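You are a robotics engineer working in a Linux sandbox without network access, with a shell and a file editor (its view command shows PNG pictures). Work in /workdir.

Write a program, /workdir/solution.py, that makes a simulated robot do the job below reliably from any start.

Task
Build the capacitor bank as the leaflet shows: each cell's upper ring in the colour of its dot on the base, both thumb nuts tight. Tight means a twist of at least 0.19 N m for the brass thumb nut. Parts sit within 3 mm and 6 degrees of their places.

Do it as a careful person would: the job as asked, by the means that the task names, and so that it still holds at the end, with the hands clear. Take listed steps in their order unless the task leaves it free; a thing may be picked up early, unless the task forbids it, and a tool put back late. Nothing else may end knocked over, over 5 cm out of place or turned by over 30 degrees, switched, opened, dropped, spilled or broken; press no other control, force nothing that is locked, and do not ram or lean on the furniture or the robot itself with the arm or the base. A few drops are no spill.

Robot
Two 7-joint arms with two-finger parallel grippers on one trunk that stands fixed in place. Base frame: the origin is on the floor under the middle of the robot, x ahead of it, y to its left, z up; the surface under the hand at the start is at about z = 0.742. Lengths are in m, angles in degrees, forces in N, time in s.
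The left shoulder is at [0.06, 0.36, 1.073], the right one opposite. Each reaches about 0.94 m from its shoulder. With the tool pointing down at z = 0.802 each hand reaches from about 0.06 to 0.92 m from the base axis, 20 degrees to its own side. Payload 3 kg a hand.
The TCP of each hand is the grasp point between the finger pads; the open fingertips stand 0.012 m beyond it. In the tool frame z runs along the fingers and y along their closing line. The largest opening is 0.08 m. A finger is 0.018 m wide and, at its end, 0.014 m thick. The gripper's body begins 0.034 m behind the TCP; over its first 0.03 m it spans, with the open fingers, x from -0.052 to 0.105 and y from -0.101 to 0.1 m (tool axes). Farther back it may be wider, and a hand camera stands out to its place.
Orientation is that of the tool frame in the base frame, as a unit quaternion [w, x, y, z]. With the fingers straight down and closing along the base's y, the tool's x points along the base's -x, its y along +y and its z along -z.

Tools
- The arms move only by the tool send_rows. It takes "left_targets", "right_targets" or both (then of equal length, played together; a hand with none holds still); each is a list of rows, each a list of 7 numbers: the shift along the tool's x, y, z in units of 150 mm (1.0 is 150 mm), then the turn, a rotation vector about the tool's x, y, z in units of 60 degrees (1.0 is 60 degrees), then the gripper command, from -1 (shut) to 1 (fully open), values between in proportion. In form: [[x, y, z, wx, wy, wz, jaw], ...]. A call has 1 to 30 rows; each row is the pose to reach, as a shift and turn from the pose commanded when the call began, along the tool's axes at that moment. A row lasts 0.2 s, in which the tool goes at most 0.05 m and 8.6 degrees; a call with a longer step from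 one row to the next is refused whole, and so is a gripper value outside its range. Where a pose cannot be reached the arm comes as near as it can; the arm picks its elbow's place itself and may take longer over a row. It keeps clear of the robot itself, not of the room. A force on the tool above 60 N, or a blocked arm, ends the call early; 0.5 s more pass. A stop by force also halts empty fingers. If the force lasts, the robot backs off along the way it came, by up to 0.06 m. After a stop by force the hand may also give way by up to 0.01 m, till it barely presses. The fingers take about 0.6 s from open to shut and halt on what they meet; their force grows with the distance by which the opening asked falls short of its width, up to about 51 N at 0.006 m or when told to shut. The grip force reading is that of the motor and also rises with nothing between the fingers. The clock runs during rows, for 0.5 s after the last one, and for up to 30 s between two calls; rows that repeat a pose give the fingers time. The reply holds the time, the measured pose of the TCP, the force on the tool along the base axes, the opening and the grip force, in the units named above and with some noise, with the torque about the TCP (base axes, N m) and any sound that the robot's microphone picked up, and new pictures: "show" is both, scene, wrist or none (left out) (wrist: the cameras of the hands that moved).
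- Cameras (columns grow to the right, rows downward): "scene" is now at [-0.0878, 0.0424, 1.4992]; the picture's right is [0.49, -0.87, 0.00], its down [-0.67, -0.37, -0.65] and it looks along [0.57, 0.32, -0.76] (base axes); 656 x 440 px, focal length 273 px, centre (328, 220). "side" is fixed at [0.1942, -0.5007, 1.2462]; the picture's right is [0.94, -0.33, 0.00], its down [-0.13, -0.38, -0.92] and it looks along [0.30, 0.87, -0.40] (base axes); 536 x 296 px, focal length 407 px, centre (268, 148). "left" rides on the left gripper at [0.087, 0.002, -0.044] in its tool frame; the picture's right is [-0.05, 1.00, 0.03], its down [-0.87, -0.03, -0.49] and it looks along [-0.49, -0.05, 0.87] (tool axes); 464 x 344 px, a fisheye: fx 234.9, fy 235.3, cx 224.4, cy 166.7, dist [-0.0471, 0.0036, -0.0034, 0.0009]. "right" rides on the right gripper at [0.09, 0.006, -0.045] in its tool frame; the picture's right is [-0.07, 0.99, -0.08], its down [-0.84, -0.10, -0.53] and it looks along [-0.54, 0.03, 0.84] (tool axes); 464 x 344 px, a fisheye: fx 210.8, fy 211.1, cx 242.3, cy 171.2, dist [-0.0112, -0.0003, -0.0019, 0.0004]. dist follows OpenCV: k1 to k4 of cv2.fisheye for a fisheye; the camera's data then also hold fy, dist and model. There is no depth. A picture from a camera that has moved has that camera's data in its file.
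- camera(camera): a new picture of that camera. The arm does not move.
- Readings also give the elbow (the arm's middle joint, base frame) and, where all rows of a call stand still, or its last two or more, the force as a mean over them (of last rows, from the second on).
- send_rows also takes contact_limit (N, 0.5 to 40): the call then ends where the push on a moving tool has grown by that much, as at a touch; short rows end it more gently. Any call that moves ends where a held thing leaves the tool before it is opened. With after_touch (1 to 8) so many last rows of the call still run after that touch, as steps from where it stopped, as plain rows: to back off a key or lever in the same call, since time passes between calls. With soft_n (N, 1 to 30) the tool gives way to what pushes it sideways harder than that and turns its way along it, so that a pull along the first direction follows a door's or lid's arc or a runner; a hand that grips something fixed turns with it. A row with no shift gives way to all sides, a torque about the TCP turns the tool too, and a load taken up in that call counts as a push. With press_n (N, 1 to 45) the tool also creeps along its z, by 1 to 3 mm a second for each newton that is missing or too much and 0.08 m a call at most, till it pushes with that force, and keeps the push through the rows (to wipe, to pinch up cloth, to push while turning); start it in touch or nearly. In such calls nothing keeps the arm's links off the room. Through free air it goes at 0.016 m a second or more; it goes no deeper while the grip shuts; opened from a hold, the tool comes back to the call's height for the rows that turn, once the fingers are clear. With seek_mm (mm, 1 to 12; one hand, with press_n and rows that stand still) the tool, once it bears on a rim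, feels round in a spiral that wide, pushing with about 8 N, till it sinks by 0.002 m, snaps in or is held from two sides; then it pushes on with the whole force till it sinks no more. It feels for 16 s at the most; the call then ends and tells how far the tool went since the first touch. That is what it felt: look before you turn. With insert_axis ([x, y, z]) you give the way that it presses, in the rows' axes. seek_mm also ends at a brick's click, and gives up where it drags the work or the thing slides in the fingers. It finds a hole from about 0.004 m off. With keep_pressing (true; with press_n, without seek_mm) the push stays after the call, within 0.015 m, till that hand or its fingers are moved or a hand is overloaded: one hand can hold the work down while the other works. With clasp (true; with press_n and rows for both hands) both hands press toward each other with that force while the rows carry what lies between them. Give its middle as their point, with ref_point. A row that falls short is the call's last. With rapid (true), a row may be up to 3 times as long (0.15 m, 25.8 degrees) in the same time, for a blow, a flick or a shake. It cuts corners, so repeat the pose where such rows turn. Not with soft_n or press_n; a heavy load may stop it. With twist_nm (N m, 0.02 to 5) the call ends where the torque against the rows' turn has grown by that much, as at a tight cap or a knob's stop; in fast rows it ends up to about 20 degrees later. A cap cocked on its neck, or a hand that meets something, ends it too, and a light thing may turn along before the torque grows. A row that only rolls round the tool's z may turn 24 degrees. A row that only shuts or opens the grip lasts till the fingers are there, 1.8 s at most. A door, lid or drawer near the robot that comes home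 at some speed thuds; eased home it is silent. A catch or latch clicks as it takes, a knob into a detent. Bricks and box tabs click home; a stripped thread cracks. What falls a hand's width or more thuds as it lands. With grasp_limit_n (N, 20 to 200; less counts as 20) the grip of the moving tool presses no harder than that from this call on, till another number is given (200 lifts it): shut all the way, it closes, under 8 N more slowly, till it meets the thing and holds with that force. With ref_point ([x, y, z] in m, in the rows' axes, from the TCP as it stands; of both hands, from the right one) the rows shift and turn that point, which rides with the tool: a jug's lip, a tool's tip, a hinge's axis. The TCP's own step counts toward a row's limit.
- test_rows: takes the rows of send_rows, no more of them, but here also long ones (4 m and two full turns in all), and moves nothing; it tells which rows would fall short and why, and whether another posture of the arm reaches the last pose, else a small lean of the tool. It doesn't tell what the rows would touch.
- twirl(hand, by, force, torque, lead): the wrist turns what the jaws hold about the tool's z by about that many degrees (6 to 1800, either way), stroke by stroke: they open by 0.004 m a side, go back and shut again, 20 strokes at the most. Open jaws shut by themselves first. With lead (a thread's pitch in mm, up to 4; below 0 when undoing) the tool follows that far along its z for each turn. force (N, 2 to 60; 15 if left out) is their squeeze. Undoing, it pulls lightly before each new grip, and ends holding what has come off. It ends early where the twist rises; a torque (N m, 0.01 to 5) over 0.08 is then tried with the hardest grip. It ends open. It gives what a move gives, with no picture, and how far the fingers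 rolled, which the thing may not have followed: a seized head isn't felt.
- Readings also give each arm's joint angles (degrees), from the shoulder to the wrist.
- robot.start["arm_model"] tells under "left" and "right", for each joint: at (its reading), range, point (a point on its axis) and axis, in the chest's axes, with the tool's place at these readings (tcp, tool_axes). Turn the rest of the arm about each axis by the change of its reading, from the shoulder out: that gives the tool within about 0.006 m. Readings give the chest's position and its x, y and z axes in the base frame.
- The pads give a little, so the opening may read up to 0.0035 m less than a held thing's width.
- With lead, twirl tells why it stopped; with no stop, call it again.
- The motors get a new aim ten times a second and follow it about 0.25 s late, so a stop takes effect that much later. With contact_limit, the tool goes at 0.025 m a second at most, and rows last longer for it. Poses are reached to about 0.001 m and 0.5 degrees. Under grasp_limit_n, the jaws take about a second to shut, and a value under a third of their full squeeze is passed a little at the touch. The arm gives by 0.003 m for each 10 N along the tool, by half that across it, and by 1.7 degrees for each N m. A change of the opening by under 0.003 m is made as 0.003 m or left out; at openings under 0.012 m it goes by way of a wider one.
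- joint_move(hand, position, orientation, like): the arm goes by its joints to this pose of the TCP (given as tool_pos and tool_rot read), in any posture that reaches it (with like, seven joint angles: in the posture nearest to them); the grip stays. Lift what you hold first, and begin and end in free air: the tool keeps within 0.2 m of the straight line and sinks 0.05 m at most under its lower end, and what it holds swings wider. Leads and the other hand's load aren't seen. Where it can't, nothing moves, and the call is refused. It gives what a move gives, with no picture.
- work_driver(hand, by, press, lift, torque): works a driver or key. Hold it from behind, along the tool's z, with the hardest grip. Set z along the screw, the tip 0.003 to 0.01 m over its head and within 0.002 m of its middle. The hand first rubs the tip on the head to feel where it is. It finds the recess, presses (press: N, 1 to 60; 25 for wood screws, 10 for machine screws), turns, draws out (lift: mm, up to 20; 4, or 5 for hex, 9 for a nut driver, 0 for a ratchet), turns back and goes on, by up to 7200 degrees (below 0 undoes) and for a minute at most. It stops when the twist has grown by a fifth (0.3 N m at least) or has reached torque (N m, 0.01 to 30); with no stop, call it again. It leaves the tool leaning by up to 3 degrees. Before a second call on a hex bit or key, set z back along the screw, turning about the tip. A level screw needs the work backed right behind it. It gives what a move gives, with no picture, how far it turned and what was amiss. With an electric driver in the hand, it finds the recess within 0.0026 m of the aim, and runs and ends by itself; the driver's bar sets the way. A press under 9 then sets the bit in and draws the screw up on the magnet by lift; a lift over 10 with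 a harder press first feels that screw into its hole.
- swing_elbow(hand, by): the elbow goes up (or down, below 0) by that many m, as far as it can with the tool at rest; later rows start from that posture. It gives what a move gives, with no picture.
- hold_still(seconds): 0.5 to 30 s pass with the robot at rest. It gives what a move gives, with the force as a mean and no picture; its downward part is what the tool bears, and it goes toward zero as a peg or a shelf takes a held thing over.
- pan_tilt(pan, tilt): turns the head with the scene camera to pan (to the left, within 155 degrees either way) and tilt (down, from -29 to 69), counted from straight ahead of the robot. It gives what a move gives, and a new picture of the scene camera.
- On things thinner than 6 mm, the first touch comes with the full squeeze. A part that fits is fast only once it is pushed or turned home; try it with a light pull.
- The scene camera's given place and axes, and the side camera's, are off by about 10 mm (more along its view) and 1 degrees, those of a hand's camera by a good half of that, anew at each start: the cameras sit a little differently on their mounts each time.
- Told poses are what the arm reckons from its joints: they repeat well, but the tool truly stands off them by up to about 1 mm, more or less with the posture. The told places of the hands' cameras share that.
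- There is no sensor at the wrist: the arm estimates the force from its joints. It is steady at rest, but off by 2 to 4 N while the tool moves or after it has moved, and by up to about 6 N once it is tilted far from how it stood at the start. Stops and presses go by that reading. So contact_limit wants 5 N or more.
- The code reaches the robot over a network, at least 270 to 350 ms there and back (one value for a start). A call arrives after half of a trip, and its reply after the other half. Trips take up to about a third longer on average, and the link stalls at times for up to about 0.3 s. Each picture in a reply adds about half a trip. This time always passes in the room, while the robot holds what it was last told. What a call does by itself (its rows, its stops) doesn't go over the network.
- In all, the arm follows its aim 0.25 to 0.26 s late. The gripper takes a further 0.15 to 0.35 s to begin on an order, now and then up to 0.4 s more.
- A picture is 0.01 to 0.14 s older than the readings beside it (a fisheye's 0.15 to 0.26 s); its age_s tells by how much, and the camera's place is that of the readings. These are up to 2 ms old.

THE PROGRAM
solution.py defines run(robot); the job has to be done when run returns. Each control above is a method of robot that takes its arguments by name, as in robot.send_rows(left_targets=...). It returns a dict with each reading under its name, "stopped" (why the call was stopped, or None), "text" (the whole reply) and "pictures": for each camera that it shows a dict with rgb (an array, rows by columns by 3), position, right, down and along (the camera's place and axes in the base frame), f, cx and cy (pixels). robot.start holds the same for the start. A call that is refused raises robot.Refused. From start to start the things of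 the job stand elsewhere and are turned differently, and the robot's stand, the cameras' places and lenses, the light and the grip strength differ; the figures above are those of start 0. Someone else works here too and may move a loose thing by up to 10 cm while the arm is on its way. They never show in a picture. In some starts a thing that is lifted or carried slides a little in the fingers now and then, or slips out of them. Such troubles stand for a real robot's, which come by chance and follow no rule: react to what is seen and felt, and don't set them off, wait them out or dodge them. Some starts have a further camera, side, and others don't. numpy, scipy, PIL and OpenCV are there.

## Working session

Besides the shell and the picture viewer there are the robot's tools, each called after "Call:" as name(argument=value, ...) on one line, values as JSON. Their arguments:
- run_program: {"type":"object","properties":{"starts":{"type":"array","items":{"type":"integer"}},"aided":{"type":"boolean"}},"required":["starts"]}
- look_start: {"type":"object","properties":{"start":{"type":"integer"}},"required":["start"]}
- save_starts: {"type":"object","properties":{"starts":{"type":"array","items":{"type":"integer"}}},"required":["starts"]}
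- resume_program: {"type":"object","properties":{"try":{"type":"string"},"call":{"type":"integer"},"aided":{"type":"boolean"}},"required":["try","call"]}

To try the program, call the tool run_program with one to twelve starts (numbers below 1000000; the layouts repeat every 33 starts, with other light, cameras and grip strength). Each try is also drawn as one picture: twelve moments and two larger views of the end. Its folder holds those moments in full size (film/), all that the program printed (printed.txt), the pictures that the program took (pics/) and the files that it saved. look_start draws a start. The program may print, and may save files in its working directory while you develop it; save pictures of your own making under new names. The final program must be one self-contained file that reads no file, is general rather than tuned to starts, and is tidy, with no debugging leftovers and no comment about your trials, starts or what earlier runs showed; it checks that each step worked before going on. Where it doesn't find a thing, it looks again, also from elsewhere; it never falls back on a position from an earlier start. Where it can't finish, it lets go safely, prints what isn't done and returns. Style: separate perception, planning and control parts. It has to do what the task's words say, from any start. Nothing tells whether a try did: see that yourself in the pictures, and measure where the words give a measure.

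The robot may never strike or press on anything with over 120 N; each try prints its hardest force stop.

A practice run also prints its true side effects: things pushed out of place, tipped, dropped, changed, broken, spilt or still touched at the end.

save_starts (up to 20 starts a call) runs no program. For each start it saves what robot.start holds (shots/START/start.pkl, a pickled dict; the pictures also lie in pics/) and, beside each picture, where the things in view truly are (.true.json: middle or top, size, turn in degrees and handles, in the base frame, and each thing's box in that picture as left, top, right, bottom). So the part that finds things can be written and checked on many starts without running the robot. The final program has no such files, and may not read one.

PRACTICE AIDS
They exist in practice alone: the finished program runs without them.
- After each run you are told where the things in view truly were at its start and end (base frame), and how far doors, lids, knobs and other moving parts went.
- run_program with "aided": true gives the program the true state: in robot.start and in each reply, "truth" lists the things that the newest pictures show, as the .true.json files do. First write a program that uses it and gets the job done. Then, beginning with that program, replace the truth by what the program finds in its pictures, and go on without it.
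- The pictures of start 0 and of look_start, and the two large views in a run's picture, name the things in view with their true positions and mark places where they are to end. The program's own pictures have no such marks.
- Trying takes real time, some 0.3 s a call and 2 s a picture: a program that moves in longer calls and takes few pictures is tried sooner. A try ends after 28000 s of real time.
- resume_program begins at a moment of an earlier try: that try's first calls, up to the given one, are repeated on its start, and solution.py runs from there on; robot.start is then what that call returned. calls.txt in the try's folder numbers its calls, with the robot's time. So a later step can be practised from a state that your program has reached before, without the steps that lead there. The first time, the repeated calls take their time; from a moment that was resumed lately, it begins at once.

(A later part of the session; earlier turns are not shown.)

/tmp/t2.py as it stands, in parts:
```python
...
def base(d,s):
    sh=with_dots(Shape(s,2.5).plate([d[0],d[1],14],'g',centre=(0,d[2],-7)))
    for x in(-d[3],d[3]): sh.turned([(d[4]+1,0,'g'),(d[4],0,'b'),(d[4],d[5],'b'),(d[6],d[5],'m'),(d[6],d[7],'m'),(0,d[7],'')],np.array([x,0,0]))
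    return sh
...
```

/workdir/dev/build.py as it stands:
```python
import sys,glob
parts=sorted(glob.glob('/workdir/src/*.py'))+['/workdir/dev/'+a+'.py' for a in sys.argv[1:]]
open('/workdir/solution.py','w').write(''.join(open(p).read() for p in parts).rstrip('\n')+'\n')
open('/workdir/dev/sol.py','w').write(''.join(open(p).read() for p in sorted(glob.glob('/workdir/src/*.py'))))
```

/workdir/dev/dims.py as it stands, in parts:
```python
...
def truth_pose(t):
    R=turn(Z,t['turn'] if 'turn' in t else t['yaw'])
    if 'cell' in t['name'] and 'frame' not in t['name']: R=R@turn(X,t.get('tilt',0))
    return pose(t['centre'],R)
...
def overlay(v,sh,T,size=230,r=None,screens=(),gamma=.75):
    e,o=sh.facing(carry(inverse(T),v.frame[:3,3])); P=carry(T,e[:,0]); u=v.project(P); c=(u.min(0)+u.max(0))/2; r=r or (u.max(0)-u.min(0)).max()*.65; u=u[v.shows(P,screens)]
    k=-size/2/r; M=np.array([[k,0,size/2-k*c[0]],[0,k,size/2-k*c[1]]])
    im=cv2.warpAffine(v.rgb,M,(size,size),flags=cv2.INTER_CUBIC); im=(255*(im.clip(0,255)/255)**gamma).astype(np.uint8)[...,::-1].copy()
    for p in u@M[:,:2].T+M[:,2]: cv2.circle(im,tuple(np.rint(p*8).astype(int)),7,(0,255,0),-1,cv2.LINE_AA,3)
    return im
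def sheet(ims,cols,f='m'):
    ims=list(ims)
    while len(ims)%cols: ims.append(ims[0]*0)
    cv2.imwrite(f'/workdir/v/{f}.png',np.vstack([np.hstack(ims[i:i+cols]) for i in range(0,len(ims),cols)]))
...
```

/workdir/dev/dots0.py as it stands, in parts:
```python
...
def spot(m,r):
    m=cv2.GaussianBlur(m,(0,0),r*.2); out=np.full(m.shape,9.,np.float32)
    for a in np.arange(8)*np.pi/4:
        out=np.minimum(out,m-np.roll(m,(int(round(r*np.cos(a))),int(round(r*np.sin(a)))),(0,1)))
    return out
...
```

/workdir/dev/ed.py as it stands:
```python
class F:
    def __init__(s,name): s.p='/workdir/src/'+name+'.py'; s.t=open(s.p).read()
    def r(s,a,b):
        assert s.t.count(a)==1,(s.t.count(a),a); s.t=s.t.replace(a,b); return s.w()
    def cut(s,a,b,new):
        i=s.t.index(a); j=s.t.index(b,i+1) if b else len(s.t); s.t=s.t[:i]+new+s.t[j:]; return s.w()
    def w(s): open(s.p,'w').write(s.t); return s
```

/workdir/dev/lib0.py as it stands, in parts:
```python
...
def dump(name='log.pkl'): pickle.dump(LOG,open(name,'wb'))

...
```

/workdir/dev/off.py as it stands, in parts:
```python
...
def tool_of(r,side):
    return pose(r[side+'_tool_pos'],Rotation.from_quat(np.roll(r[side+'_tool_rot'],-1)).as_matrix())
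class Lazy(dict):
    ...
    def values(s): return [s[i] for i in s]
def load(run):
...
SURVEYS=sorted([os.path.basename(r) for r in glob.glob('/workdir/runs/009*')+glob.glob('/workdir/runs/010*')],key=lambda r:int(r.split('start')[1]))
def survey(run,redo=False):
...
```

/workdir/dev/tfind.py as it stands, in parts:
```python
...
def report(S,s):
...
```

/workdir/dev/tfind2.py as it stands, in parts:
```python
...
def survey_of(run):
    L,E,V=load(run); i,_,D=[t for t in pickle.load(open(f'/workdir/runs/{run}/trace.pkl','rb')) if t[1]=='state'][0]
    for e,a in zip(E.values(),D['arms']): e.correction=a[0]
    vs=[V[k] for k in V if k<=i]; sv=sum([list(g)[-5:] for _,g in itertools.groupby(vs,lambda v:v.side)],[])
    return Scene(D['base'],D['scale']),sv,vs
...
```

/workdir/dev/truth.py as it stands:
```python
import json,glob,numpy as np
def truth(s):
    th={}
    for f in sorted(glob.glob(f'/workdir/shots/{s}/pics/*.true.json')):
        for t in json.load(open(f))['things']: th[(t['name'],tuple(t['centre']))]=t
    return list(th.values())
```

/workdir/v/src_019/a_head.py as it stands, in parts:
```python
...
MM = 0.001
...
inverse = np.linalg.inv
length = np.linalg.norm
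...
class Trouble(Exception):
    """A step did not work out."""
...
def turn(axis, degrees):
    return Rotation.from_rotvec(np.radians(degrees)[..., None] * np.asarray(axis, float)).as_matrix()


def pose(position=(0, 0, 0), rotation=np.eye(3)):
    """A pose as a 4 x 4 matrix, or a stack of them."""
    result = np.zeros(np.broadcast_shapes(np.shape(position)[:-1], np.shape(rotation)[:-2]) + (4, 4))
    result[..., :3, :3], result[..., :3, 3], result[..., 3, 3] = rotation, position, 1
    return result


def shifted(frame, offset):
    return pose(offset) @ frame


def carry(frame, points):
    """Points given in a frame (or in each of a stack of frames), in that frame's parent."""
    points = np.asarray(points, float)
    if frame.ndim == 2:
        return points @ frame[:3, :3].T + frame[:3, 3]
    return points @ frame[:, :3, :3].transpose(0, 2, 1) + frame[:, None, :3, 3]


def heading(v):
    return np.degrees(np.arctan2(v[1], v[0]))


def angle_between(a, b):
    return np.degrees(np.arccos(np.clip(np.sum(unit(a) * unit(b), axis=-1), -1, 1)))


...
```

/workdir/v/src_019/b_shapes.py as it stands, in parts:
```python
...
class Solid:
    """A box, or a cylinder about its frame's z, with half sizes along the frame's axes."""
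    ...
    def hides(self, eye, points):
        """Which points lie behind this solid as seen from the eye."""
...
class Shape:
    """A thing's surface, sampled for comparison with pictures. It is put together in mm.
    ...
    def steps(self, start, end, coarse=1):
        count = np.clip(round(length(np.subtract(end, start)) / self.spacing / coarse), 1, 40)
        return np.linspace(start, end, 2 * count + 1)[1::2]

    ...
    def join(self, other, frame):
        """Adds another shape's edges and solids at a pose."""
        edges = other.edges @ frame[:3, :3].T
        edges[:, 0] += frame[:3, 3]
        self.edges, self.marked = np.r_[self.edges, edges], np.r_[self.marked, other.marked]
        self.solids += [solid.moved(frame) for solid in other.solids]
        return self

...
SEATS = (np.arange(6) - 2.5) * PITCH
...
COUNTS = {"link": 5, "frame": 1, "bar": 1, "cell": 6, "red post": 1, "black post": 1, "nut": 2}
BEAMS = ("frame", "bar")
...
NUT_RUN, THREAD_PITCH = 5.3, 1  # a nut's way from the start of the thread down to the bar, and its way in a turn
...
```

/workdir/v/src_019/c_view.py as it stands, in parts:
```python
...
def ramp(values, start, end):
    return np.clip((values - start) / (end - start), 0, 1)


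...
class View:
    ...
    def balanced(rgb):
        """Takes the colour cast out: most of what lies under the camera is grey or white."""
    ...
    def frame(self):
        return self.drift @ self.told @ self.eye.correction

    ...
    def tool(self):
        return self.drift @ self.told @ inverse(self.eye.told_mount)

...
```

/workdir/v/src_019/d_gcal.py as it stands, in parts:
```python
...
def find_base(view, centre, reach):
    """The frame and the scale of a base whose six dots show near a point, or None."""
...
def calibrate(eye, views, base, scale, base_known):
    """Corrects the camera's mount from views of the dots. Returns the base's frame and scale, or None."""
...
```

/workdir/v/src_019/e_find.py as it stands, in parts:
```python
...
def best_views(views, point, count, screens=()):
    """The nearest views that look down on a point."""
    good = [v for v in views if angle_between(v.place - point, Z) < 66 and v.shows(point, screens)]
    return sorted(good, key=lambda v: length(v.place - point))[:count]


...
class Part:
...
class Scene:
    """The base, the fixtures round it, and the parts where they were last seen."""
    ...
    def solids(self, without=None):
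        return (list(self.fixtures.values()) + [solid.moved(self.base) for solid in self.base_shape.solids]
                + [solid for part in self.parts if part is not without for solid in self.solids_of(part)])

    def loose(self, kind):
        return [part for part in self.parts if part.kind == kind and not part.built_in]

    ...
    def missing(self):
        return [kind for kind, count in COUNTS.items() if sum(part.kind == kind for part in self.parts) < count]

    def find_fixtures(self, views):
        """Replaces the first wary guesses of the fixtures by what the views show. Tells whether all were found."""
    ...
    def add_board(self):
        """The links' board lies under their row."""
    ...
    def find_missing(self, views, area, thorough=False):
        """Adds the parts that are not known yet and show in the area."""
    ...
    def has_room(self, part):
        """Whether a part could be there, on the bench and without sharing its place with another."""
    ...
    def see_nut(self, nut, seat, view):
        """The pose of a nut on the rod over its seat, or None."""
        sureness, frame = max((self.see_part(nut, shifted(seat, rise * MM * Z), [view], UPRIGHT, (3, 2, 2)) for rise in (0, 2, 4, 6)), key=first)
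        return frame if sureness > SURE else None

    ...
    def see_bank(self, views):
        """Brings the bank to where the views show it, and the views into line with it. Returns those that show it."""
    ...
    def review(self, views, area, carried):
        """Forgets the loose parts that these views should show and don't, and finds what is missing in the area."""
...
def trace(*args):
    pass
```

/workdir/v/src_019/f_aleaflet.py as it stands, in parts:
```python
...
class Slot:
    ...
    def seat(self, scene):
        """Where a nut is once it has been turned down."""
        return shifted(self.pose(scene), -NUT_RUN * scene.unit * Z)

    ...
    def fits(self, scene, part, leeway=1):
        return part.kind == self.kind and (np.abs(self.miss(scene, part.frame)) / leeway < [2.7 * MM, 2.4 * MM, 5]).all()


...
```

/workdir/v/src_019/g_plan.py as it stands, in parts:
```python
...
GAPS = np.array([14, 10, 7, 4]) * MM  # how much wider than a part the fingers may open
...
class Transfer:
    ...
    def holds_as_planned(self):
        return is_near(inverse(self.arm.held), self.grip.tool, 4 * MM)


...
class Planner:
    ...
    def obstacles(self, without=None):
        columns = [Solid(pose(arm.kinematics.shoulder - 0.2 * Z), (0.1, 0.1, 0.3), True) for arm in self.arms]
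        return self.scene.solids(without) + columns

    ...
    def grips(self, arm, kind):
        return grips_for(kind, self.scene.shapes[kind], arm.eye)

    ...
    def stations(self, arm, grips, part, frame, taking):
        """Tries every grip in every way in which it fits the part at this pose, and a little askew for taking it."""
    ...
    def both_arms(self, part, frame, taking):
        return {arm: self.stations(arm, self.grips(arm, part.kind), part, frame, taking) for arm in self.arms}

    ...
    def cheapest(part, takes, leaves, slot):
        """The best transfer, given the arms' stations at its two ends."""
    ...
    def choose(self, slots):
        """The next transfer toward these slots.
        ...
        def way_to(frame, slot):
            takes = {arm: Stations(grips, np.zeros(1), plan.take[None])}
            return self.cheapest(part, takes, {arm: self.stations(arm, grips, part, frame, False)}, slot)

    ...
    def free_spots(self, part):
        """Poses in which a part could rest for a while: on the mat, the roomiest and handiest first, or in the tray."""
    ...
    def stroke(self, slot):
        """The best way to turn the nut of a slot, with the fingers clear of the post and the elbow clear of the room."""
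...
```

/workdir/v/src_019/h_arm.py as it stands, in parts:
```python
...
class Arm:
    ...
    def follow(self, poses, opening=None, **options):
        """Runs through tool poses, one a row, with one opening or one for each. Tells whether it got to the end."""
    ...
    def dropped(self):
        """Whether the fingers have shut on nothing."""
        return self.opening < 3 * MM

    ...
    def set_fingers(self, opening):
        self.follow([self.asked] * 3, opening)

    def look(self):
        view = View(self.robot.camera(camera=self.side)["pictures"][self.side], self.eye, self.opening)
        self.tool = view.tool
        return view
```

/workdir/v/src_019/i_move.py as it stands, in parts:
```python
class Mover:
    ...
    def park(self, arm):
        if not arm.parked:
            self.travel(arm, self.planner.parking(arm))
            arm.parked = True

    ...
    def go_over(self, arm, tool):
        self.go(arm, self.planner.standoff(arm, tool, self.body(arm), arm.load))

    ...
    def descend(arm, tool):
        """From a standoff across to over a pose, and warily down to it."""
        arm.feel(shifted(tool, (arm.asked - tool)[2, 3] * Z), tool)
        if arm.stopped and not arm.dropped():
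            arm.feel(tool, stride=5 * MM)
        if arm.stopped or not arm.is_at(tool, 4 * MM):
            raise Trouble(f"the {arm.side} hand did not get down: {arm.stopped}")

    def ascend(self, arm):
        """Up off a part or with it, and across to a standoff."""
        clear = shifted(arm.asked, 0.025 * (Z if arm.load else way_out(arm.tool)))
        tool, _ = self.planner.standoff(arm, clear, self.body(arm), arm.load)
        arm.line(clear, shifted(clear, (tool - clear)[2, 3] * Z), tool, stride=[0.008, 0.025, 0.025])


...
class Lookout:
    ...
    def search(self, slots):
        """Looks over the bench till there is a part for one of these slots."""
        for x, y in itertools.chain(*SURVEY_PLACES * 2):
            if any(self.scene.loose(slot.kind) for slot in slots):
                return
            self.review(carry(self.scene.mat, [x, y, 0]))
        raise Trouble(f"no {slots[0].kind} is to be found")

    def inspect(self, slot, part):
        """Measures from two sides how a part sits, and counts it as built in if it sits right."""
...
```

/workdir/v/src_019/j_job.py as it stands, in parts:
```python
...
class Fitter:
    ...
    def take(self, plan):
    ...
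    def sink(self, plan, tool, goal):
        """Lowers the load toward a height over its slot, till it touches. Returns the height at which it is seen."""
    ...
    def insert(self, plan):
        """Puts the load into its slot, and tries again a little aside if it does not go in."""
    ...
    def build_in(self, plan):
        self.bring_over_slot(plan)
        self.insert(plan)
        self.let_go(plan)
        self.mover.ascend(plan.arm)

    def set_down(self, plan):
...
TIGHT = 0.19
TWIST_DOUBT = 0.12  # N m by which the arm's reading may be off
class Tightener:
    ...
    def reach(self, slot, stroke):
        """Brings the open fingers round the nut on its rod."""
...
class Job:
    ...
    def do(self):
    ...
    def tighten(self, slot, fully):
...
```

View /workdir/v/m.png

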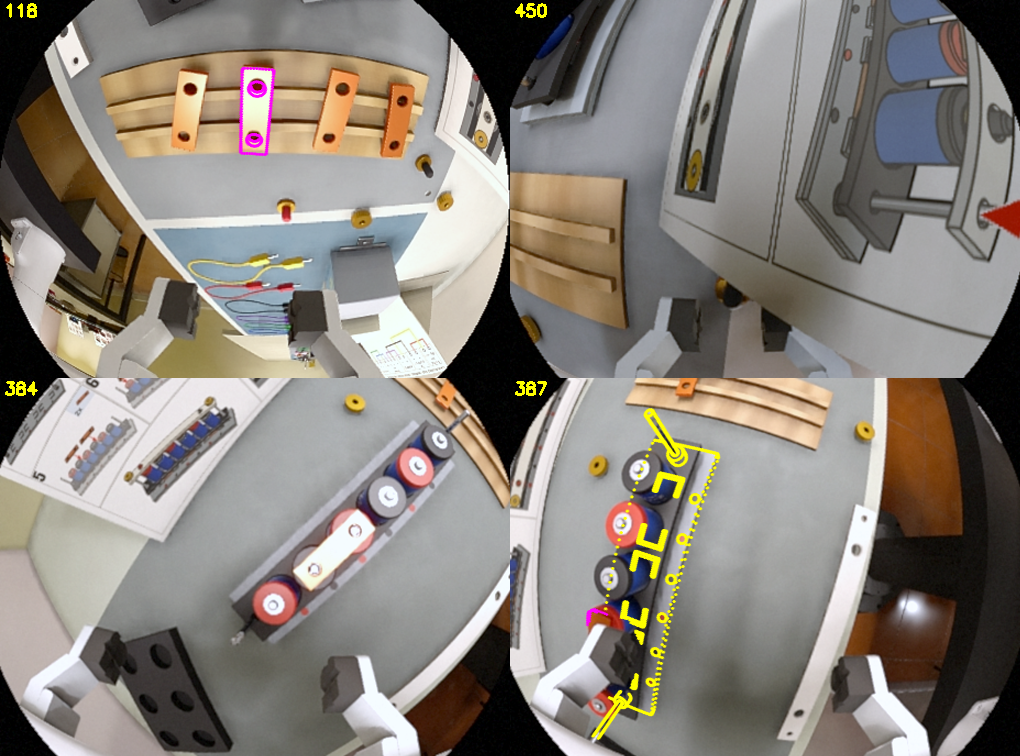

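```bash
cd /workdir && export OMP_NUM_THREADS=1 OPENBLAS_NUM_THREADS=1; cat > /tmp/e.py <<'E'
import sys; sys.path.insert(0,'/workdir/dev')
from ed import F
# perception
F('b_shapes').r('''    def __init__(self, scale=1.0, spacing=2.0):
        self.unit, self.spacing = scale * MM, spacing
''','''    def __init__(self, scale=1.0, spacing=2.0, quorum=15):
        self.unit, self.spacing, self.quorum = scale * MM, spacing, quorum  # quorum: the edge samples that have to show
''')
F('d_fit').r('max(worth.sum(), 15)','max(worth.sum(), shape.quorum)')
f=F('e_find').r('shape = Shape().join(self.base_shape','shape = Shape(quorum=150).join(self.base_shape')
f.r('''        spread = np.array([5 * MM, 5 * MM, 0.1 * MM, 0.05, 0.05, 5 if turns else 0.01])
''','''        spread = np.array([5 * MM, 5 * MM, 0.1 * MM, 0.05, 0.05, 5 if turns else 0.01])
        views = [view for view in views if not self.fixtures["leaflet"].hides(view.place, frame[:3, 3])] or views
''')
F('c_view').r('''        value = value / np.median(value[:230, 70:-70])
        glare = 0.35 * ramp(value, 1.3, 1.8) * ramp(hue, 5, 15) * ramp(hue, 80, 65) * ramp(depth, 0.05, 0.12)
''','''        value = value / np.median(value[:230, 70:-70])
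        glare = np.maximum(0.35 * ramp(value, 1.3, 1.8) * ramp(hue, 5, 15) * ramp(hue, 80, 65) * ramp(depth, 0.05, 0.12), 0.25 * self.blinded)
''').r('''        self.rgb = self.balanced(picture["rgb"].astype(np.float32))
''','''        self.rgb, self.blinded = self.balanced(picture["rgb"].astype(np.float32)), picture["rgb"][..., 0] > 238
''')
# kinematics
F('f_kin').r('''        self.low, self.high = np.radians(np.array(model["range"]) + [2, -2]).T
        self.low[3] = np.radians(28)  # the stretched elbow
''','''        self.low, self.high = np.radians(np.array(model["range"]) + JOINT_MARGINS).T
''').r('''class Kinematics:
''','''# Nearer than this to the ends of its joints' ranges, the arm would swing its elbow out.
JOINT_MARGINS = np.array([(2, -2), (2, -2), (2, -2), (22, -19), (2, -2), (2, -2), (7, -7)])


class Kinematics:
''')
F('h_arm').r('''    def seek(self):
''','''    def roll(self, angles, opening=None):
        """Rolls the tool about its own axis to each of these angles in turn, counted from where it stands."""
        return self.follow(self.asked @ pose(rotation=turn(Z, angles)), opening)

    def seek(self):
''')
g=F('g_plan')
g.r('''point + reach * np.array([X, Y, -X, -Y]), (height - 0.02, height + 0.02))
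''','''points, (height - 0.02, height + 0.02))
''').r('''sees a point from different sides."""
''','''sees a point from different sides."""
        points = point + np.array([X, Y, Z, -X, -Y, -Z, 0 * Z]) * [reach, reach, 0.04]
''')
g.cut('''        planned = [] if plan.slot''','''    def free_spots''','''        def choices():
            yield [way_to(slot.pose(self.scene), slot) for slot in slots if slot.kind == part.kind], np.inf
            if not plan.slot:
                yield [way_to(plan.leave @ inverse(plan.grip.tool), None)], 4
            for fall in (0, 4 * MM, 9 * MM):  # the fingertips may stand out under the part
                yield [way_to(shifted(spot, fall * Z), None) for spot in self.free_spots(part)], np.inf

        for ways, most in choices():
            if ways and min(ways).cost < most:
                return replace(min(ways), tries=plan.tries)
        return replace(plan, grip=grips[0], leave=plan.take, slot=None)

''')
g.r('''into one of the slots, or else to a free spot."""''','''into one of the slots, else to a free spot, else back."""''')
g.r('''    """How an arm turns a nut: by so many degrees, through tool poses that are given in the base's frame."""
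    arm: "Arm"
    sweep: float
    tools: np.ndarray
''','''    """How an arm turns a nut: it rolls by so many degrees about a middle pose, which is given in the base's frame."""
    arm: "Arm"
    sweep: float
    middle: np.ndarray
''').r('inverse(self.scene.base) @ tools[:, np.argmin(costs)]','inverse(self.scene.base) @ tools[3, np.argmin(costs)]')
j=F('j_job')
j.r('''        if not (self.scene.see_bank([view]) or hidden or plan.tries):''','''        if not (hidden or self.scene.see_bank([view]) or plan.tries):''')
j.r('''            return all(self.sink(plan, tool, goal) < goal + 6 * MM for goal in (ledges[0] - 9 * MM, -MM))
''','''            return self.sink(plan, tool, ledges[0] - 9 * MM) < ledges[0] - 3 * MM and -2.5 * MM < self.sink(plan, tool, -4 * MM) < 5 * MM
''')
j.cut('''    def reach(self, slot, stroke):''','''    def turn(self, slot''','''    def reach(self, slot, stroke):
        """Brings the open fingers round the nut on its rod."""
        scene, arm = self.scene, stroke.arm
        self.mover.go_over(arm, scene.base @ stroke.middle)
        arm.set_fingers(stroke.width + GAPS[2])
        for height in (0.025, 0):
            view = arm.look()
            scene.see_bank([view])
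            if scene.see_nut(slot.part, slot.seat(scene), view) is None:
                raise Trouble(f"the {slot.name} is not where it was")
            self.mover.descend(arm, shifted(scene.base @ stroke.middle, height * Z))

    def grip_anew(self, stroke, opening):
        """Opens, rolls back to the start of the stroke and shuts."""
        arm = stroke.arm
        back = heading((inverse(self.scene.base @ stroke.middle) @ arm.asked)[:3, 0]) + stroke.sweep / 2
        angles = np.r_[np.linspace(0, -back, 2 + int(abs(back) / 21)), -back]
        if not arm.roll([*angles, -back], [stroke.width + GAPS[2]] * len(angles) + [opening]) or abs(arm.opening - stroke.width) > 4 * MM:
            raise Trouble("the fingers did not close on the nut")

    def run_down(self, slot, stroke):
        """Spins the nut with a light grip to just short of the bar."""
        nut = slot.part
        while (nut.frame - slot.seat(self.scene))[2, 3] > 0.8 * MM:
            self.grip_anew(stroke, stroke.width - 4 * MM)
            if not stroke.arm.roll(np.linspace(0, stroke.sweep, 7)[1:]):
                raise Trouble(f"the hand was stopped at the {slot.name}: {stroke.arm.stopped}")
            nut.frame = shifted(nut.frame, -stroke.sweep / 360 * THREAD_PITCH * MM * Z)

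    def firm_stroke(self, stroke):
        """Turns bit by bit with the whole grip till the nut resists. Returns the twist that it bore."""
        arm = stroke.arm
        self.grip_anew(stroke, 0)
        idle = arm.twist
        for share in (1, 1, 2, 2, 3, 3):
            if not arm.roll([share * stroke.sweep / 12]) or arm.twist - idle > TIGHT + 1.6 * TWIST_DOUBT:
                break
        loaded = arm.twist
        arm.set_fingers(stroke.width + GAPS[2])
        trace("note", "firm", f"{loaded - idle:.2f} {loaded - arm.twist:.2f}", heading((inverse(self.scene.base @ stroke.middle) @ arm.tool)[:3, 0]) + stroke.sweep / 2)
        return loaded - (idle + arm.twist) / 2

    def nip_up(self, slot, stroke):
        """Turns firmly till the nut has borne more than the twist asked for several times."""
        borne = 0
        for _ in range(2400 // stroke.sweep):
            borne += self.firm_stroke(stroke) > TIGHT + TWIST_DOUBT
            if borne == 3:
                return
        raise Trouble(f"the {slot.name} does not get tight")

''')
j.cut('''            if fully and not any(''','''        finally:''','''            if fully:
                self.nip_up(slot, stroke)
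''')
j.r('self.scene.base @ stroke.tools[3]','self.scene.base @ stroke.middle')
E
python3 /tmp/e.py; grep -n "SURVEYS" dev/off.py; python3 - <<'E'
import sys; sys.path.insert(0,'/workdir/dev')
from off import *
print(SURVEYS)
import glob
print([g.split('/')[-2] for g in sorted(glob.glob('/workdir/runs/*/trace.pkl'))])
E
cat dev/tfind.py dev/tfind2.py | head -60
```

```text
26:SURVEYS=sorted([os.path.basename(r) for r in glob.glob('/workdir/runs/009*')+glob.glob('/workdir/runs/010*')],key=lambda r:int(r.split('start')[1]))
['009_start0', '010_start3', '010_start6', '009_start7', '010_start11', '010_start13', '010_start17', '010_start21', '009_start24', '010_start26', '009_start28', '010_start30']
['011_start0', '011_start11', '011_start17', '012_start0', '012_start13', '012_start6', '013_start1', '013_start10', '013_start12', '013_start2', '013_start26', '013_start5', '013_start8', '013_start9', '014_start12', '015_start14', '015_start15', '015_start16', '015_start18', '015_start19', '015_start20', '016_start14', '016_start15', '016_start16', '016_start18', '016_start19', '016_start20', '017_start18', '018_start18', '019_start22', '019_start23', '019_start25', '019_start27', '019_start29', '019_start31', '019_start32', '019_start34', '019_start35', '019_start37']
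import sys,os,time; sys.path.insert(0,'/workdir/dev')
from dims import *
import sol
KIND={'blue cell':'cell','copper link':'link','cell frame':'frame','clamp bar':'bar','red terminal post':'red post','black terminal post':'black post','brass thumb nut':'nut'}
fp=sol.find_parts; ALL=[]
def spy(*a): r=fp(*a); ALL.extend((x,a[0],f) for x,f in r); return r
sol.find_parts=spy
def report(S,s):
    T=truth(s); out=[]
    for p in S.parts:
        t=min([t for t in T if KIND[t['name']]==p.kind],key=lambda t:length(t['centre']-p.frame[:3,3])); d=(p.frame[:3,3]-t['centre'])*1e3; tp=truth_pose(t)
        ang=angle_between(tp[:3,2],p.frame[:3,2]); a=angle_between(tp[:3,0],p.frame[:3,0])
        if p.kind in('link','frame','bar'): ang=max(ang,min(a,180-a))
        su=[c[0] for c in ALL if c[2] is p.frame][0]
        out.append('%s %.2f'%(p.kind[:2],su)+(' !%s %.0f'%(d.round(),ang) if (length(d)>2.5 and not(p.kind=='nut' and length(d)>30 and abs(d[2])<2)) or ang>3 else ''))
    rest=[c for c in ALL if S.has_room(Part(c[1],c[2]))]; rest.sort(key=lambda c:-c[0])
    S.rest=rest
    print('   ',', '.join(o for o,n in zip(out,out[1:]+['']) if '!' in o or o[:2]!=n[:2]),'| miss',S.missing(),'| rest',[(round(float(c[0]),2),c[1]) for c in rest[:2]])
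if __name__=='__main__':
  for r in SURVEYS[int(sys.argv[1])::int(sys.argv[2])]:
    s=int(r.split('start')[1]); _,_,vs,o=survey(r); S=Scene(*o['left'][0]); sv=vs[9:13]+vs[21:]; t=time.time(); ALL.clear()
    ok=S.find_fixtures(sv); t1=time.time(); S.find_missing(sv,S.area); S.add_board()
    print(r,ok,'%.3f %.1f %.1f'%(2*S.fixtures['leaflet'].half[0],t1-t,time.time()-t1)); report(S,s)
    pickle.dump(S,open(f'/workdir/runs/{r}/scene.pkl','wb'))
    show=[(c[1],c[2]) for c in S.rest[:1]]+[(p.kind,p.frame) for p in [p for p in S.parts if p.kind=='link'][-1:]+[p for p in S.parts if p.kind=='cell' and abs(p.frame[2,2])<.5 and s in(11,24)]]
    for k,(kind,T) in enumerate(show):
        v=best_views(sv,T[:3,3],1)[0]; im=overlay(v,S.shapes[kind],T,180)
        if kind=='cell': d=unit(v.project(carry(T,.03*Z))-v.project(T[:3,3])); cv2.arrowedLine(im,(90,90),tuple((90-30*d).astype(int)),(0,0,255),2)
        cv2.imwrite(f'/tmp/f_{s}_{k}.png',im)
"""tfind2.py run.. : redoes the survey's finding for full runs"""
import sys; sys.path.insert(0,'/workdir/dev')
from tfind import *
def survey_of(run):
    L,E,V=load(run); i,_,D=[t for t in pickle.load(open(f'/workdir/runs/{run}/trace.pkl','rb')) if t[1]=='state'][0]
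    for e,a in zip(E.values(),D['arms']): e.correction=a[0]
    vs=[V[k] for k in V if k<=i]; sv=sum([list(g)[-5:] for _,g in itertools.groupby(vs,lambda v:v.side)],[])
    return Scene(D['base'],D['scale']),sv,vs
if __name__=='__main__':
  for r in sys.argv[1:]:
    S,sv,_=survey_of(r); t=time.time(); ALL.clear(); ok=S.find_fixtures(sv); S.find_missing(sv,S.area)
    print(r,ok,len(sv),round(time.time()-t)); report(S,int(r.split('start')[1]))
```

```bash
cd /workdir && export OMP_NUM_THREADS=1 OPENBLAS_NUM_THREADS=1; cat > /tmp/e.py <<'E'
import sys; sys.path.insert(0,'/workdir/dev')
from ed import F
g=F('g_plan')
g.r('''        self.failures = []  # tool poses that did not work
''','''        self.failures = []  # tool poses that did not work
        self.foreseen = []  # solids that are not there yet
''').r('return self.scene.solids(without) + columns','return self.scene.solids(without) + columns + self.foreseen')
g.r('''options.append((min(stations.costs.min() for stations in takes.values()), part, takes, goals))''','''options.append((least_cost(takes), part, takes, goals))''')
g.r('''def slots_for(part, parts, slots):''','''def least_cost(stations):
    return min(of_arm.costs.min() for of_arm in stations.values())


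def slots_for(part, parts, slots):''')
g.r('''    def onward(self, plan, slots):''','''    def clearing(self, part):
        """A transfer to a free spot for a part that the finished bank would wall in, or None."""
        scene, takes, ways = self.scene, self.both_arms(part, part.frame, True), []
        self.foreseen = [Solid(scene.base, np.array([SEATS[5] + 17.5, 17.5, 82]) * scene.unit)]
        later = least_cost(self.both_arms(part, part.frame, True))
        if later > least_cost(takes) + 3:
            ways = [self.cheapest(part, takes, self.both_arms(part, spot, False), None) for spot in self.free_spots(part)]
        self.foreseen = []
        return min((way for way in ways if way.cost < later), default=None)

    def onward(self, plan, slots):''')
g.r('''(-0.3, 0.36), (-0.15, 0.15))''','''(-0.3, 0.36), (-0.18 if part.kind in BEAMS else -0.15, 0.15))''')
g.r('''others = [solid for solid in scene.solids(part) if''','''others = [solid for solid in self.obstacles(part) if''')
j=F('j_job')
j.cut('''    def do(self):''','''    def tighten(self''','''    def do(self):
        self.lookout.survey()
        for step in self.steps:
            self.complete(step)
        one, other = self.steps[-1]
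        self.tighten(other, fully=False)  # one tight nut alone would lever the bar up
        for slot in (one, other, one):
            if self.tighten(slot, fully=True):
                self.tight.add(slot)

    def complete(self, step):
        """Fills the slots of a step, whatever troubles come up on the way, as long as there is a plan."""
        self.planner.failures, at_a_loss = [], 0
        for _ in range(12 + 3 * len(step)):
            slots = [slot for slot in step if slot.part is None]
            if not slots:
                return
            self.lookout.search(slots)
            trace("state", self)
            try:
                self.advance(slots)
            except Trouble as trouble:
                at_a_loss = 0 if self.plan else at_a_loss + 1
                if at_a_loss == 3:
                    raise
                print(f"trouble: {trouble}")
                self.recover(slots)
        raise Trouble("there were too many troubles")

    def next_transfer(self, slots):
        """Before the first cell goes in, parts are taken out from where the cells would wall them in."""
        if len(slots) == COUNTS["cell"]:
            for part in self.scene.parts:
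                plan = not part.built_in and part.kind != "cell" and self.planner.clearing(part)
                if plan:
                    return plan
        return self.planner.choose(slots)

    def advance(self, slots):
        """Brings one part into one of the slots, or nearer to it."""
        if self.plan and self.plan.arm.load:
            self.plan = self.planner.onward(self.plan, slots if self.plan.tries < 2 else [])
        else:
            self.plan = None
            self.plan = self.next_transfer(slots)
            print(f"{self.plan.arm.side} hand: {self.plan.part.kind} to {self.plan.slot.name if self.plan.slot else 'a free spot'}")
            trace("plan", self.plan)
            self.fitter.take(self.plan)
            if not self.plan.holds_as_planned():
                self.plan = self.planner.onward(self.plan, slots if self.plan.slot else [])
        trace("plan", self.plan)
        if self.plan.slot:
            self.fitter.build_in(self.plan)
            self.lookout.inspect(self.plan.slot, self.plan.part)
        else:
            self.fitter.set_down(self.plan)

    def recover(self, slots):
        """Gets the hand clear, looks anew at where the trouble was, and accepts parts that have come to sit right."""
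        plan, scene = self.plan, self.scene
        scene.hints = [Part(slot.kind, slot.pose(scene)) for slot in slots]
        try:
            if plan:
                self.planner.failures.append(plan.leave if plan.arm.load else plan.take)
                plan.tries, point = plan.tries + 1, plan.arm.tool[:3, 3]
                if not plan.arm.parked:
                    self.mover.ascend(plan.arm)
                if plan.arm.load and plan.arm.dropped():
                    scene.parts.remove(plan.part)
                    plan.arm.load = None
                elif plan.arm.load:
                    self.mover.park(plan.arm)
                    plan.part.frame = plan.arm.tool @ plan.arm.held
                self.lookout.review(point)
            else:
                for part in scene.loose(slots[0].kind):
                    self.lookout.review(part.frame[:3, 3])
            for slot in slots:
                for part in scene.loose(slot.kind):
                    if slot.part is None and slot.fits(scene, part, 2):
                        self.lookout.inspect(slot, part)
        except Trouble as trouble:
            print(f"trouble: {trouble}")

''')
j.cut('''    def tighten(self''','''        undone = [''','''    def tighten(self, slot, fully):
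        """Turns a nut down, and tight if fully. Tells whether that worked."""
        self.planner.failures = []
        for _ in range(4):
            stroke = self.planner.stroke(slot)
            trace("state", self)
            print(f"{stroke.arm.side} hand: turning the {slot.name}")
            try:
                self.tightener.turn(slot, stroke, fully)
                return True
            except Trouble as trouble:
                print(f"trouble: {trouble}")
                self.planner.failures.append(self.scene.base @ stroke.middle)
                self.lookout.review(self.scene.base[:3, 3])
        return False

    def wind_down(self):
        """Sets down what is still held, takes both hands clear, and tells what is not done."""
        for _ in range(4):
            try:
                if self.plan and self.plan.arm.load and not self.plan.arm.dropped():
                    self.planner.failures.append(self.plan.leave)
                    self.mover.ascend(self.plan.arm)
                    self.advance([])
                for arm in self.arms:
                    self.mover.park(arm)
            except Trouble as trouble:
                print(f"trouble: {trouble}")
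''')
E
python3 /tmp/e.py; python3 dev/build.py rec; cat dev/restore.py; sed -n 1,40p dev/off.py; python3 - <<'E'
import pickle
for r in ['013_start5','015_start14','016_start14']:
    T=pickle.load(open(f'/workdir/runs/{r}/trace.pkl','rb')); print(r,[t[0] for t in T if t[1]=='state'][:3],[t[0] for t in T if t[1]=='plan'][:1])
E
```

```text
def restore(J, D):
    S = J.scene; S.begin(D['base'], D['scale']); S.mat, S.bench = D['mat'], D['bench']; S.area = Area(S.mat, *D['area'])
    S.fixtures = {k: Solid(*v) for k, v in D['fixtures'].items()}; S.parts = [Part(*p) for p in D['parts']]; slots = sum(J.steps, [])
    for s, i in zip(slots, D['slots']): s.part = None if i is None else S.parts[i]
    for r, d in zip(J.arms, D['arms']):
        r.eye.correction, r.parked, r.asked, r.asked_opening, i, r.held, r.slack = d; r.load = None if i is None else S.parts[i]
    if D['plan']:
        i, tool, width, final, take, leave, slot, tries = D['plan']; r = J.arms[i]
        J.plan = Transfer(0, r, r.load, Grip(tool, width, 0, final), take, leave, None if slot is None else slots[slot], tries)
import sys,pickle,glob,numpy as np
sys.path.insert(0,'/workdir/dev')
from sol import *
from truth import truth
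np.set_printoptions(suppress=True, precision=4, linewidth=200)
def tool_of(r,side):
    return pose(r[side+'_tool_pos'],Rotation.from_quat(np.roll(r[side+'_tool_rot'],-1)).as_matrix())
class Lazy(dict):
    def __getitem__(s,i):
        v=dict.__getitem__(s,i)
        if isinstance(v,tuple): side=v[3]; v=View(*v[:3]); v.side=side; v.i=i; s[i]=v
        return v
    def values(s): return [s[i] for i in s]
def load(run):
    L=pickle.load(open(f'/workdir/runs/{run}/log.pkl','rb'))
    st=L[0][2]
    E={s:Eye(st['pictures'][s],tool_of(st,s)) for s in('left','right')}
    V=Lazy(); W={'left':.08,'right':.08}
    for i,(n,kw,r) in enumerate(L):
        for s in W:
            if s+'_grip_width' in r: W[s]=r[s+'_grip_width']
        if n=='camera' and kw['camera'] in E:
            s=kw['camera']; V[i]=(r['pictures'][s],E[s],W[s],s)
    return L,E,V
import os
SURVEYS=sorted([os.path.basename(r) for r in glob.glob('/workdir/runs/009*')+glob.glob('/workdir/runs/010*')],key=lambda r:int(r.split('start')[1]))
def survey(run,redo=False):
    L,E,V=load(run); vs=list(V.values()); st=L[0][2]; f=f'/workdir/runs/{run}/cal.pkl'
    if redo or not os.path.exists(f):
        sc=st['pictures']['scene']; aim=sc['position']+sc['along']*(.756-sc['position'][2])/sc['along'][2]
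        b=find_base(vs[0],aim,.4); out={}
        for side in E:
            b=calibrate(E[side],[v for v in vs[1:] if v.side==side][:8],*b,side=='right'); out[side]=(b,E[side].correction)
        pickle.dump(out,open(f,'wb'))
    out=pickle.load(open(f,'rb'))
    for s in E: E[s].correction=out[s][1]
    return L,E,vs,out
013_start5 [] [76]
015_start14 [75] [75]
016_start14 [75, 102, 160] [75]
```

```bash
cd /workdir && export OMP_NUM_THREADS=1 OPENBLAS_NUM_THREADS=1; cat > /tmp/e.py <<'E'
import sys; sys.path.insert(0,'/workdir/dev')
from ed import F
F('j_job').r('''                if not plan.arm.parked:
                    self.mover.ascend(plan.arm)
''','''                self.mover.ascend(plan.arm)
''')
F('i_move').r('''        clear = shifted(arm.asked, 0.025 * (Z if''','''        if arm.parked:
            return
        clear = shifted(arm.asked, 0.025 * (Z if''')
E
python3 /tmp/e.py; python3 dev/build.py rec
cat > dev/scenes.py <<'E'
"""scenes.py k n: redoes the finding on all 33 layouts' surveys (vs truth), saves dev/scenes/L.pkl"""
import sys; sys.path.insert(0,'/workdir/dev')
from tfind2 import *
RUNS=SURVEYS+['013_start%d'%s for s in(5,8,9,10,12)]+['016_start%d'%s for s in(14,15,16,18,19,20)]+['019_start%d'%s for s in(22,23,25,27,29,31,32,34,35,37)]
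os.makedirs('/workdir/dev/scenes',exist_ok=True)
for r in RUNS[int(sys.argv[1])::int(sys.argv[2])]:
    s=int(r.split('start')[1])
    if r in SURVEYS: L,E,vs,o=survey(r); S=Scene(*o['left'][0]); sv=vs[9:13]+vs[21:]; st=L[0][2]
    elif r<'014':
        L,E,V=load(r); st=L[0][2]; i=[t[0] for t in pickle.load(open(f'/workdir/runs/{r}/trace.pkl','rb')) if t[1]=='plan'][0]; vs=[V[k] for k in V if k<=i]
        sc=st['pictures']['scene']; b=find_base(vs[0],sc['position']+sc['along']*(.756-sc['position'][2])/sc['along'][2],.4)
        b=calibrate(E['left'],[v for v in vs[1:] if v.side=='left'][:8],*b,False); calibrate(E['right'],[v for v in vs if v.side=='right'][:8],*b,True)
        S=Scene(*b); sv=sum([list(g)[-5:] for _,g in itertools.groupby(vs,lambda v:v.side)],[])
    else: S,sv,vs=survey_of(r); st=pickle.load(open(f'/workdir/runs/{r}/log.pkl','rb'))[0][2]
    t=time.time(); ALL.clear(); ok=S.find_fixtures(sv); S.find_missing(sv,S.area); S.add_board(); print(r,ok,end=''); report(S,s); sys.stdout.flush()
    cor={v.side:v.eye.correction for v in sv}
    pickle.dump((st,dict(base=S.base,scale=S.scale,mat=S.mat,bench=S.bench,area=(S.area.x,S.area.y),fixtures={k:(q.frame,q.half,q.round,q.holes) for k,q in S.fixtures.items()},parts=[(q.kind,q.frame,False) for q in S.parts],slots=[],arms=[(cor[k],False,tool_of(st,k),.08,None,None,0) for k in('left','right')],plan=None)),open(f'/workdir/dev/scenes/{s%33}.pkl','wb'))
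    L=V=vs=sv=None
E
(python3 dev/scenes.py 0 2 > /tmp/s0.txt 2>&1 &) ; python3 dev/scenes.py 1 2 > /tmp/s1.txt 2>&1; sleep 20; cat /tmp/s0.txt /tmp/s1.txt | sed 's/| miss \[\] //; s/_start/_/; s/True *//' | cut -c1-170
```

```text
009_0 ba 0.69 ![ 1. -2.  1.] 0, fr 0.63, ce 0.52 ![ 1. -2.  1.] 0, ce 0.51 ![ 1. -3.  1.] 0, ce 0.43 ![ 1. -2.  1.] 0, li 0.48 ![-1. -2.  2.] 0, li 0.40 ![ 0. -1.  3.] 1,
010_6 ba 0.65, fr 0.54, ce 0.29, li 0.39 ![ 1. -1.  1.] 9, nu 0.66, bl 0.46, nu 0.41, re 0.28 | rest [(0.11, 'link'), (0.07, 'nut')]
010_11 fr 0.69, ba 0.61, ce 0.50 ![0. 0. 0.] 180, ce 0.40, li 0.43, nu 0.63, re 0.59, bl 0.37 | rest [(0.25, 'nut'), (0.22, 'nut')]
010_17 ba 0.73, fr 0.73, ce 0.43, li 0.43, nu 0.61, re 0.58, bl 0.45 | rest [(0.35, 'link'), (0.33, 'link')]
009_24 ba 0.67, fr 0.63, ce 0.48 ![-1. -0.  1.] 177, ce 0.43 ![-1. -0.  0.] 180, ce 0.42, li 0.47 ![0. 0. 3.] 18, li 0.45, nu 0.64, re 0.63, bl 0.56 | rest [(0.1, 'cell')
009_28 ba 0.70, fr 0.68, ce 0.43, li 0.49, nu 0.62, bl 0.57, re 0.57, nu 0.52 | rest [(0.16, 'nut'), (0.06, 'cell')]
013_5 fr 0.75, ba 0.56, ce 0.48, li 0.53, nu 0.64, bl 0.55, re 0.35 | rest [(0.15, 'link'), (0.15, 'nut')]
013_9 fr 0.73, ba 0.70, ce 0.44, li 0.49, nu 0.68, bl 0.61, re 0.60 | rest [(0.17, 'link'), (0.16, 'link')]
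013_12 fr 0.68, ba 0.62, ce 0.42, li 0.43, nu 0.76, bl 0.59, nu 0.54, re 0.53 | rest [(0.13, 'link'), (0.04, 'nut')]
016_15 fr 0.69, ba 0.55, ce 0.23, li 0.35, nu 0.78, bl 0.61, re 0.58 | miss ['cell'] | rest [(0.1, 'link'), (0.09, 'cell')]
016_18 fr 0.59, ba 0.45, ce 0.32, li 0.47, nu 0.61, re 0.58, bl 0.57 | rest [(0.19, 'link'), (0.15, 'link')]
016_20 ba 0.59, fr 0.47, ce 0.28, li 0.39, nu 0.61, bl 0.35, re 0.30 | rest [(0.16, 'link'), (0.07, 'bar')]
019_23 fr 0.59, ba 0.55, ce 0.28, li 0.35, nu 0.50, bl 0.46, re 0.38 | rest [(0.14, 'link'), (0.12, 'link')]
019_27 fr 0.78, ba 0.59, ce 0.45, li 0.40, nu 0.64, bl 0.63, nu 0.57, re 0.44 | rest [(0.33, 'black post'), (0.08, 'nut')]
019_31 fr 0.70, ba 0.65, ce 0.41, li 0.50, nu 0.68, re 0.53, bl 0.49 | rest [(0.2, 'cell'), (0.16, 'nut')]
019_34 ba 0.67, fr 0.43, ce 0.31, li 0.46 ![ 1. -0.  3.] 0, li 0.44 ![ 0. -1.  3.] 0, li 0.36, nu 0.46, bl 0.43, re 0.42 | rest [(0.18, 'link'), (0.17, 'link')]
019_37 Traceback (most recent call last):
  File "/workdir/dev/scenes.py", line 15, in <module>
    t=time.time(); ALL.clear(); ok=S.find_fixtures(sv); S.find_missing(sv,S.area); S.add_board(); print(r,ok,end=''); report(S,s); sys.stdout.flush()
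                                                                                                                      ~~~~~~^^^^^
  File "/workdir/dev/tfind.py", line 11, in report
    t=min([t for t in T if KIND[t['name']]==p.kind],key=lambda t:length(t['centre']-p.frame[:3,3])); d=(p.frame[:3,3]-t['centre'])*1e3; tp=truth_pose(t)
ValueError: min() iterable argument is empty
010_3 ba 0.68, fr 0.60, ce 0.42, li 0.46, nu 0.67, bl 0.60, re 0.59, nu 0.56 | rest [(0.18, 'link'), (0.14, 'link')]
009_7 ba 0.70, fr 0.58, ce 0.37, li 0.45, nu 0.48, bl 0.42, re 0.30 | rest [(0.19, 'link'), (0.15, 'link')]
010_13 ba 0.70, fr 0.62, ce 0.44, li 0.53, nu 0.68, re 0.52, bl 0.35 | rest [(0.22, 'link'), (0.19, 'link')]
010_21 ba 0.70, fr 0.61, ce 0.37, li 0.40, nu 0.57, re 0.47, nu 0.46, bl 0.38 | rest [(0.07, 'cell'), (0.07, 'nut')]
010_26 ba 0.65, fr 0.53, ce 0.30, li 0.41, nu 0.50, bl 0.32, re 0.31 | rest [(0.15, 'link'), (0.14, 'link')]
010_30 ba 0.71, fr 0.67, ce 0.45, li 0.35, nu 0.79, re 0.61, nu 0.61, bl 0.60 | rest [(0.18, 'link'), (0.17, 'link')]
013_8 ba 0.62, fr 0.57, ce 0.28, li 0.44 ![-1. -0.  4.] 0, li 0.40 ![-1. -0.  3.] 1, nu 0.55, bl 0.49, re 0.29 | rest [(0.14, 'link'), (0.11, 'link')]
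013_10 fr 0.56, ba 0.51, ce 0.29, li 0.46 ![ 0. -1.  2.] 0, li 0.45 ![0. 0. 4.] 1, li 0.39 ![1. 0. 4.] 1, nu 0.62, re 0.54, bl 0.53, nu 0.53 | rest [(0.12, 'link'), (0.09
016_14 fr 0.68, ba 0.55, ce 0.38 ![-1. -4.  1.] 1, ce 0.30 ![-0. -5.  1.] 1, li 0.37, nu 0.64, re 0.61, nu 0.60, bl 0.45 | miss ['cell'] | rest [(0.12, 'nut'), (0.11, 'nu
016_16 fr 0.59, ba 0.56, ce 0.27, li 0.49, nu 0.65, bl 0.58, re 0.56 | rest [(0.17, 'link'), (0.16, 'nut')]
016_19 fr 0.70, ba 0.54, ce 0.48 ![ 0. -2.  3.] 0, ce 0.30, li 0.48, nu 0.67, bl 0.64, re 0.43 | rest [(0.13, 'link'), (0.09, 'cell')]
019_22 fr 0.62, ba 0.46, ce 0.47, li 0.31 ![-0.  0.  4.] 0, bl 0.61, re 0.59, nu 0.42 | rest [(0.1, 'nut'), (0.09, 'cell')]
019_25 fr 0.62, ba 0.55, ce 0.39, li 0.42, nu 0.65, re 0.59, bl 0.51 | rest [(0.15, 'link'), (0.12, 'link')]
019_29 fr 0.59, ba 0.59, ce 0.32, li 0.40, nu 0.70, bl 0.50, re 0.45 | rest [(0.43, 'black post'), (0.15, 'link')]
019_32 fr 0.68, ba 0.67, ce 0.43, li 0.44, nu 0.71, bl 0.65, re 0.59, nu 0.58 | rest [(0.13, 'link'), (0.12, 'link')]
019_35 fr 0.75, ba 0.59, ce 0.40, li 0.60 ![2. 1. 2.] 0, li 0.47 ![1. 0. 4.] 0, li 0.40 ![0. 0. 4.] 0, li 0.36 ![1. 0. 4.] 1, nu 0.60, bl 0.49, re 0.45 | rest [(0.12, 'li
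```

```bash
cd /workdir && export OMP_NUM_THREADS=1 OPENBLAS_NUM_THREADS=1; sed -i "s/t=min(\[t for t in T if KIND\[t\['name'\]\]==p.kind\],/t=min([t for t in T if KIND[t['name']]==p.kind] or T,/" dev/tfind.py; python3 dev/scenes.py 32 40 | cut -c1-200; cat > /tmp/a.py <<'E'
import sys; sys.path.insert(0,'/workdir/dev')
from tfind2 import *
np.set_printoptions(precision=1)
ims=[]
for r in ['010_start6','009_start24','010_start17','016_start14','016_start15','019_start29']:
    if r in SURVEYS: L,E,vs,o=survey(r); S=Scene(*o['left'][0]); sv=vs[9:13]+vs[21:]
    else: S,sv,vs=survey_of(r)
    ALL.clear(); S.find_fixtures(sv); S.find_missing(sv,S.area); show=[]
    for p in S.parts:
        if p.kind=='link' and p.frame[2,2]<.995:
            c=[c for c in ALL if c[1]=='link' and length((c[2]-p.frame)[:3,3])<.02]; print(r,[(round(float(x[0]),2),round(float(angle_between(x[2][:3,2],Z))),round(float(x[2][2,3]-S.bench)*1e3,1)) for x in c]); show.append(('link',p.frame))
    rest=sorted([c for c in ALL if S.has_room(Part(c[1],c[2]))],key=lambda c:-c[0])
    if S.missing():
        T=[t for t in truth(int(r.split('start')[1])) if t['name']=='blue cell' and min(length(t['centre']-p.frame[:3,3]) for p in S.parts)>.01]; show.append(('cell',truth_pose(T[0]))); print(r,T[0]['centre'],[(round(float(c[0]),2),(c[2][:3,3]-T[0]['centre'])*1e3) for c in ALL if c[1]=='cell' and length(c[2][:3,3]-T[0]['centre'])<.03])
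    elif not show: show.append(rest[0][1:]); print(r,carry(inverse(S.mat),rest[0][2][:3,3])*1e3)
    for kind,T in show[:1]:
        for v in best_views(sv,T[:3,3],3): ims.append(overlay(v,S.shapes[kind],T,170))
        while len(ims)%3: ims.append(ims[-1]*0)
sheet(ims,6)
E
python3 /tmp/a.py
```

```text
019_start37 True
010_start6 [(0.39, 9, 18.3), (0.11, 0, 7.4), (0.37, 0, 17.2)]
009_start24 [(0.27, 0, 8.2), (0.47, 18, 18.4)]
010_start17 [ -34.7 -199.     3. ]
016_start14 [0.539, 0.363, 0.771] [(0.05, array([-1.8,  8.7, -9.3]))]
016_start15 [0.52, 0.394, 0.79] []
019_start29 [  77.  -159.5    2.8]Traceback (most recent call last):
  File "/workdir/dev/scenes.py", line 15, in <module>
    t=time.time(); ALL.clear(); ok=S.find_fixtures(sv); S.find_missing(sv,S.area); S.add_board(); print(r,ok,end=''); report(S,s); sys.stdout.flush()
                                                                                                                      ~~~~~~^^^^^
  File "/workdir/dev/tfind.py", line 11, in report
    t=min([t for t in T if KIND[t['name']]==p.kind] or T,key=lambda t:length(t['centre']-p.frame[:3,3])); d=(p.frame[:3,3]-t['centre'])*1e3; tp=truth_pose(t)
ValueError: min() iterable argument is empty
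```

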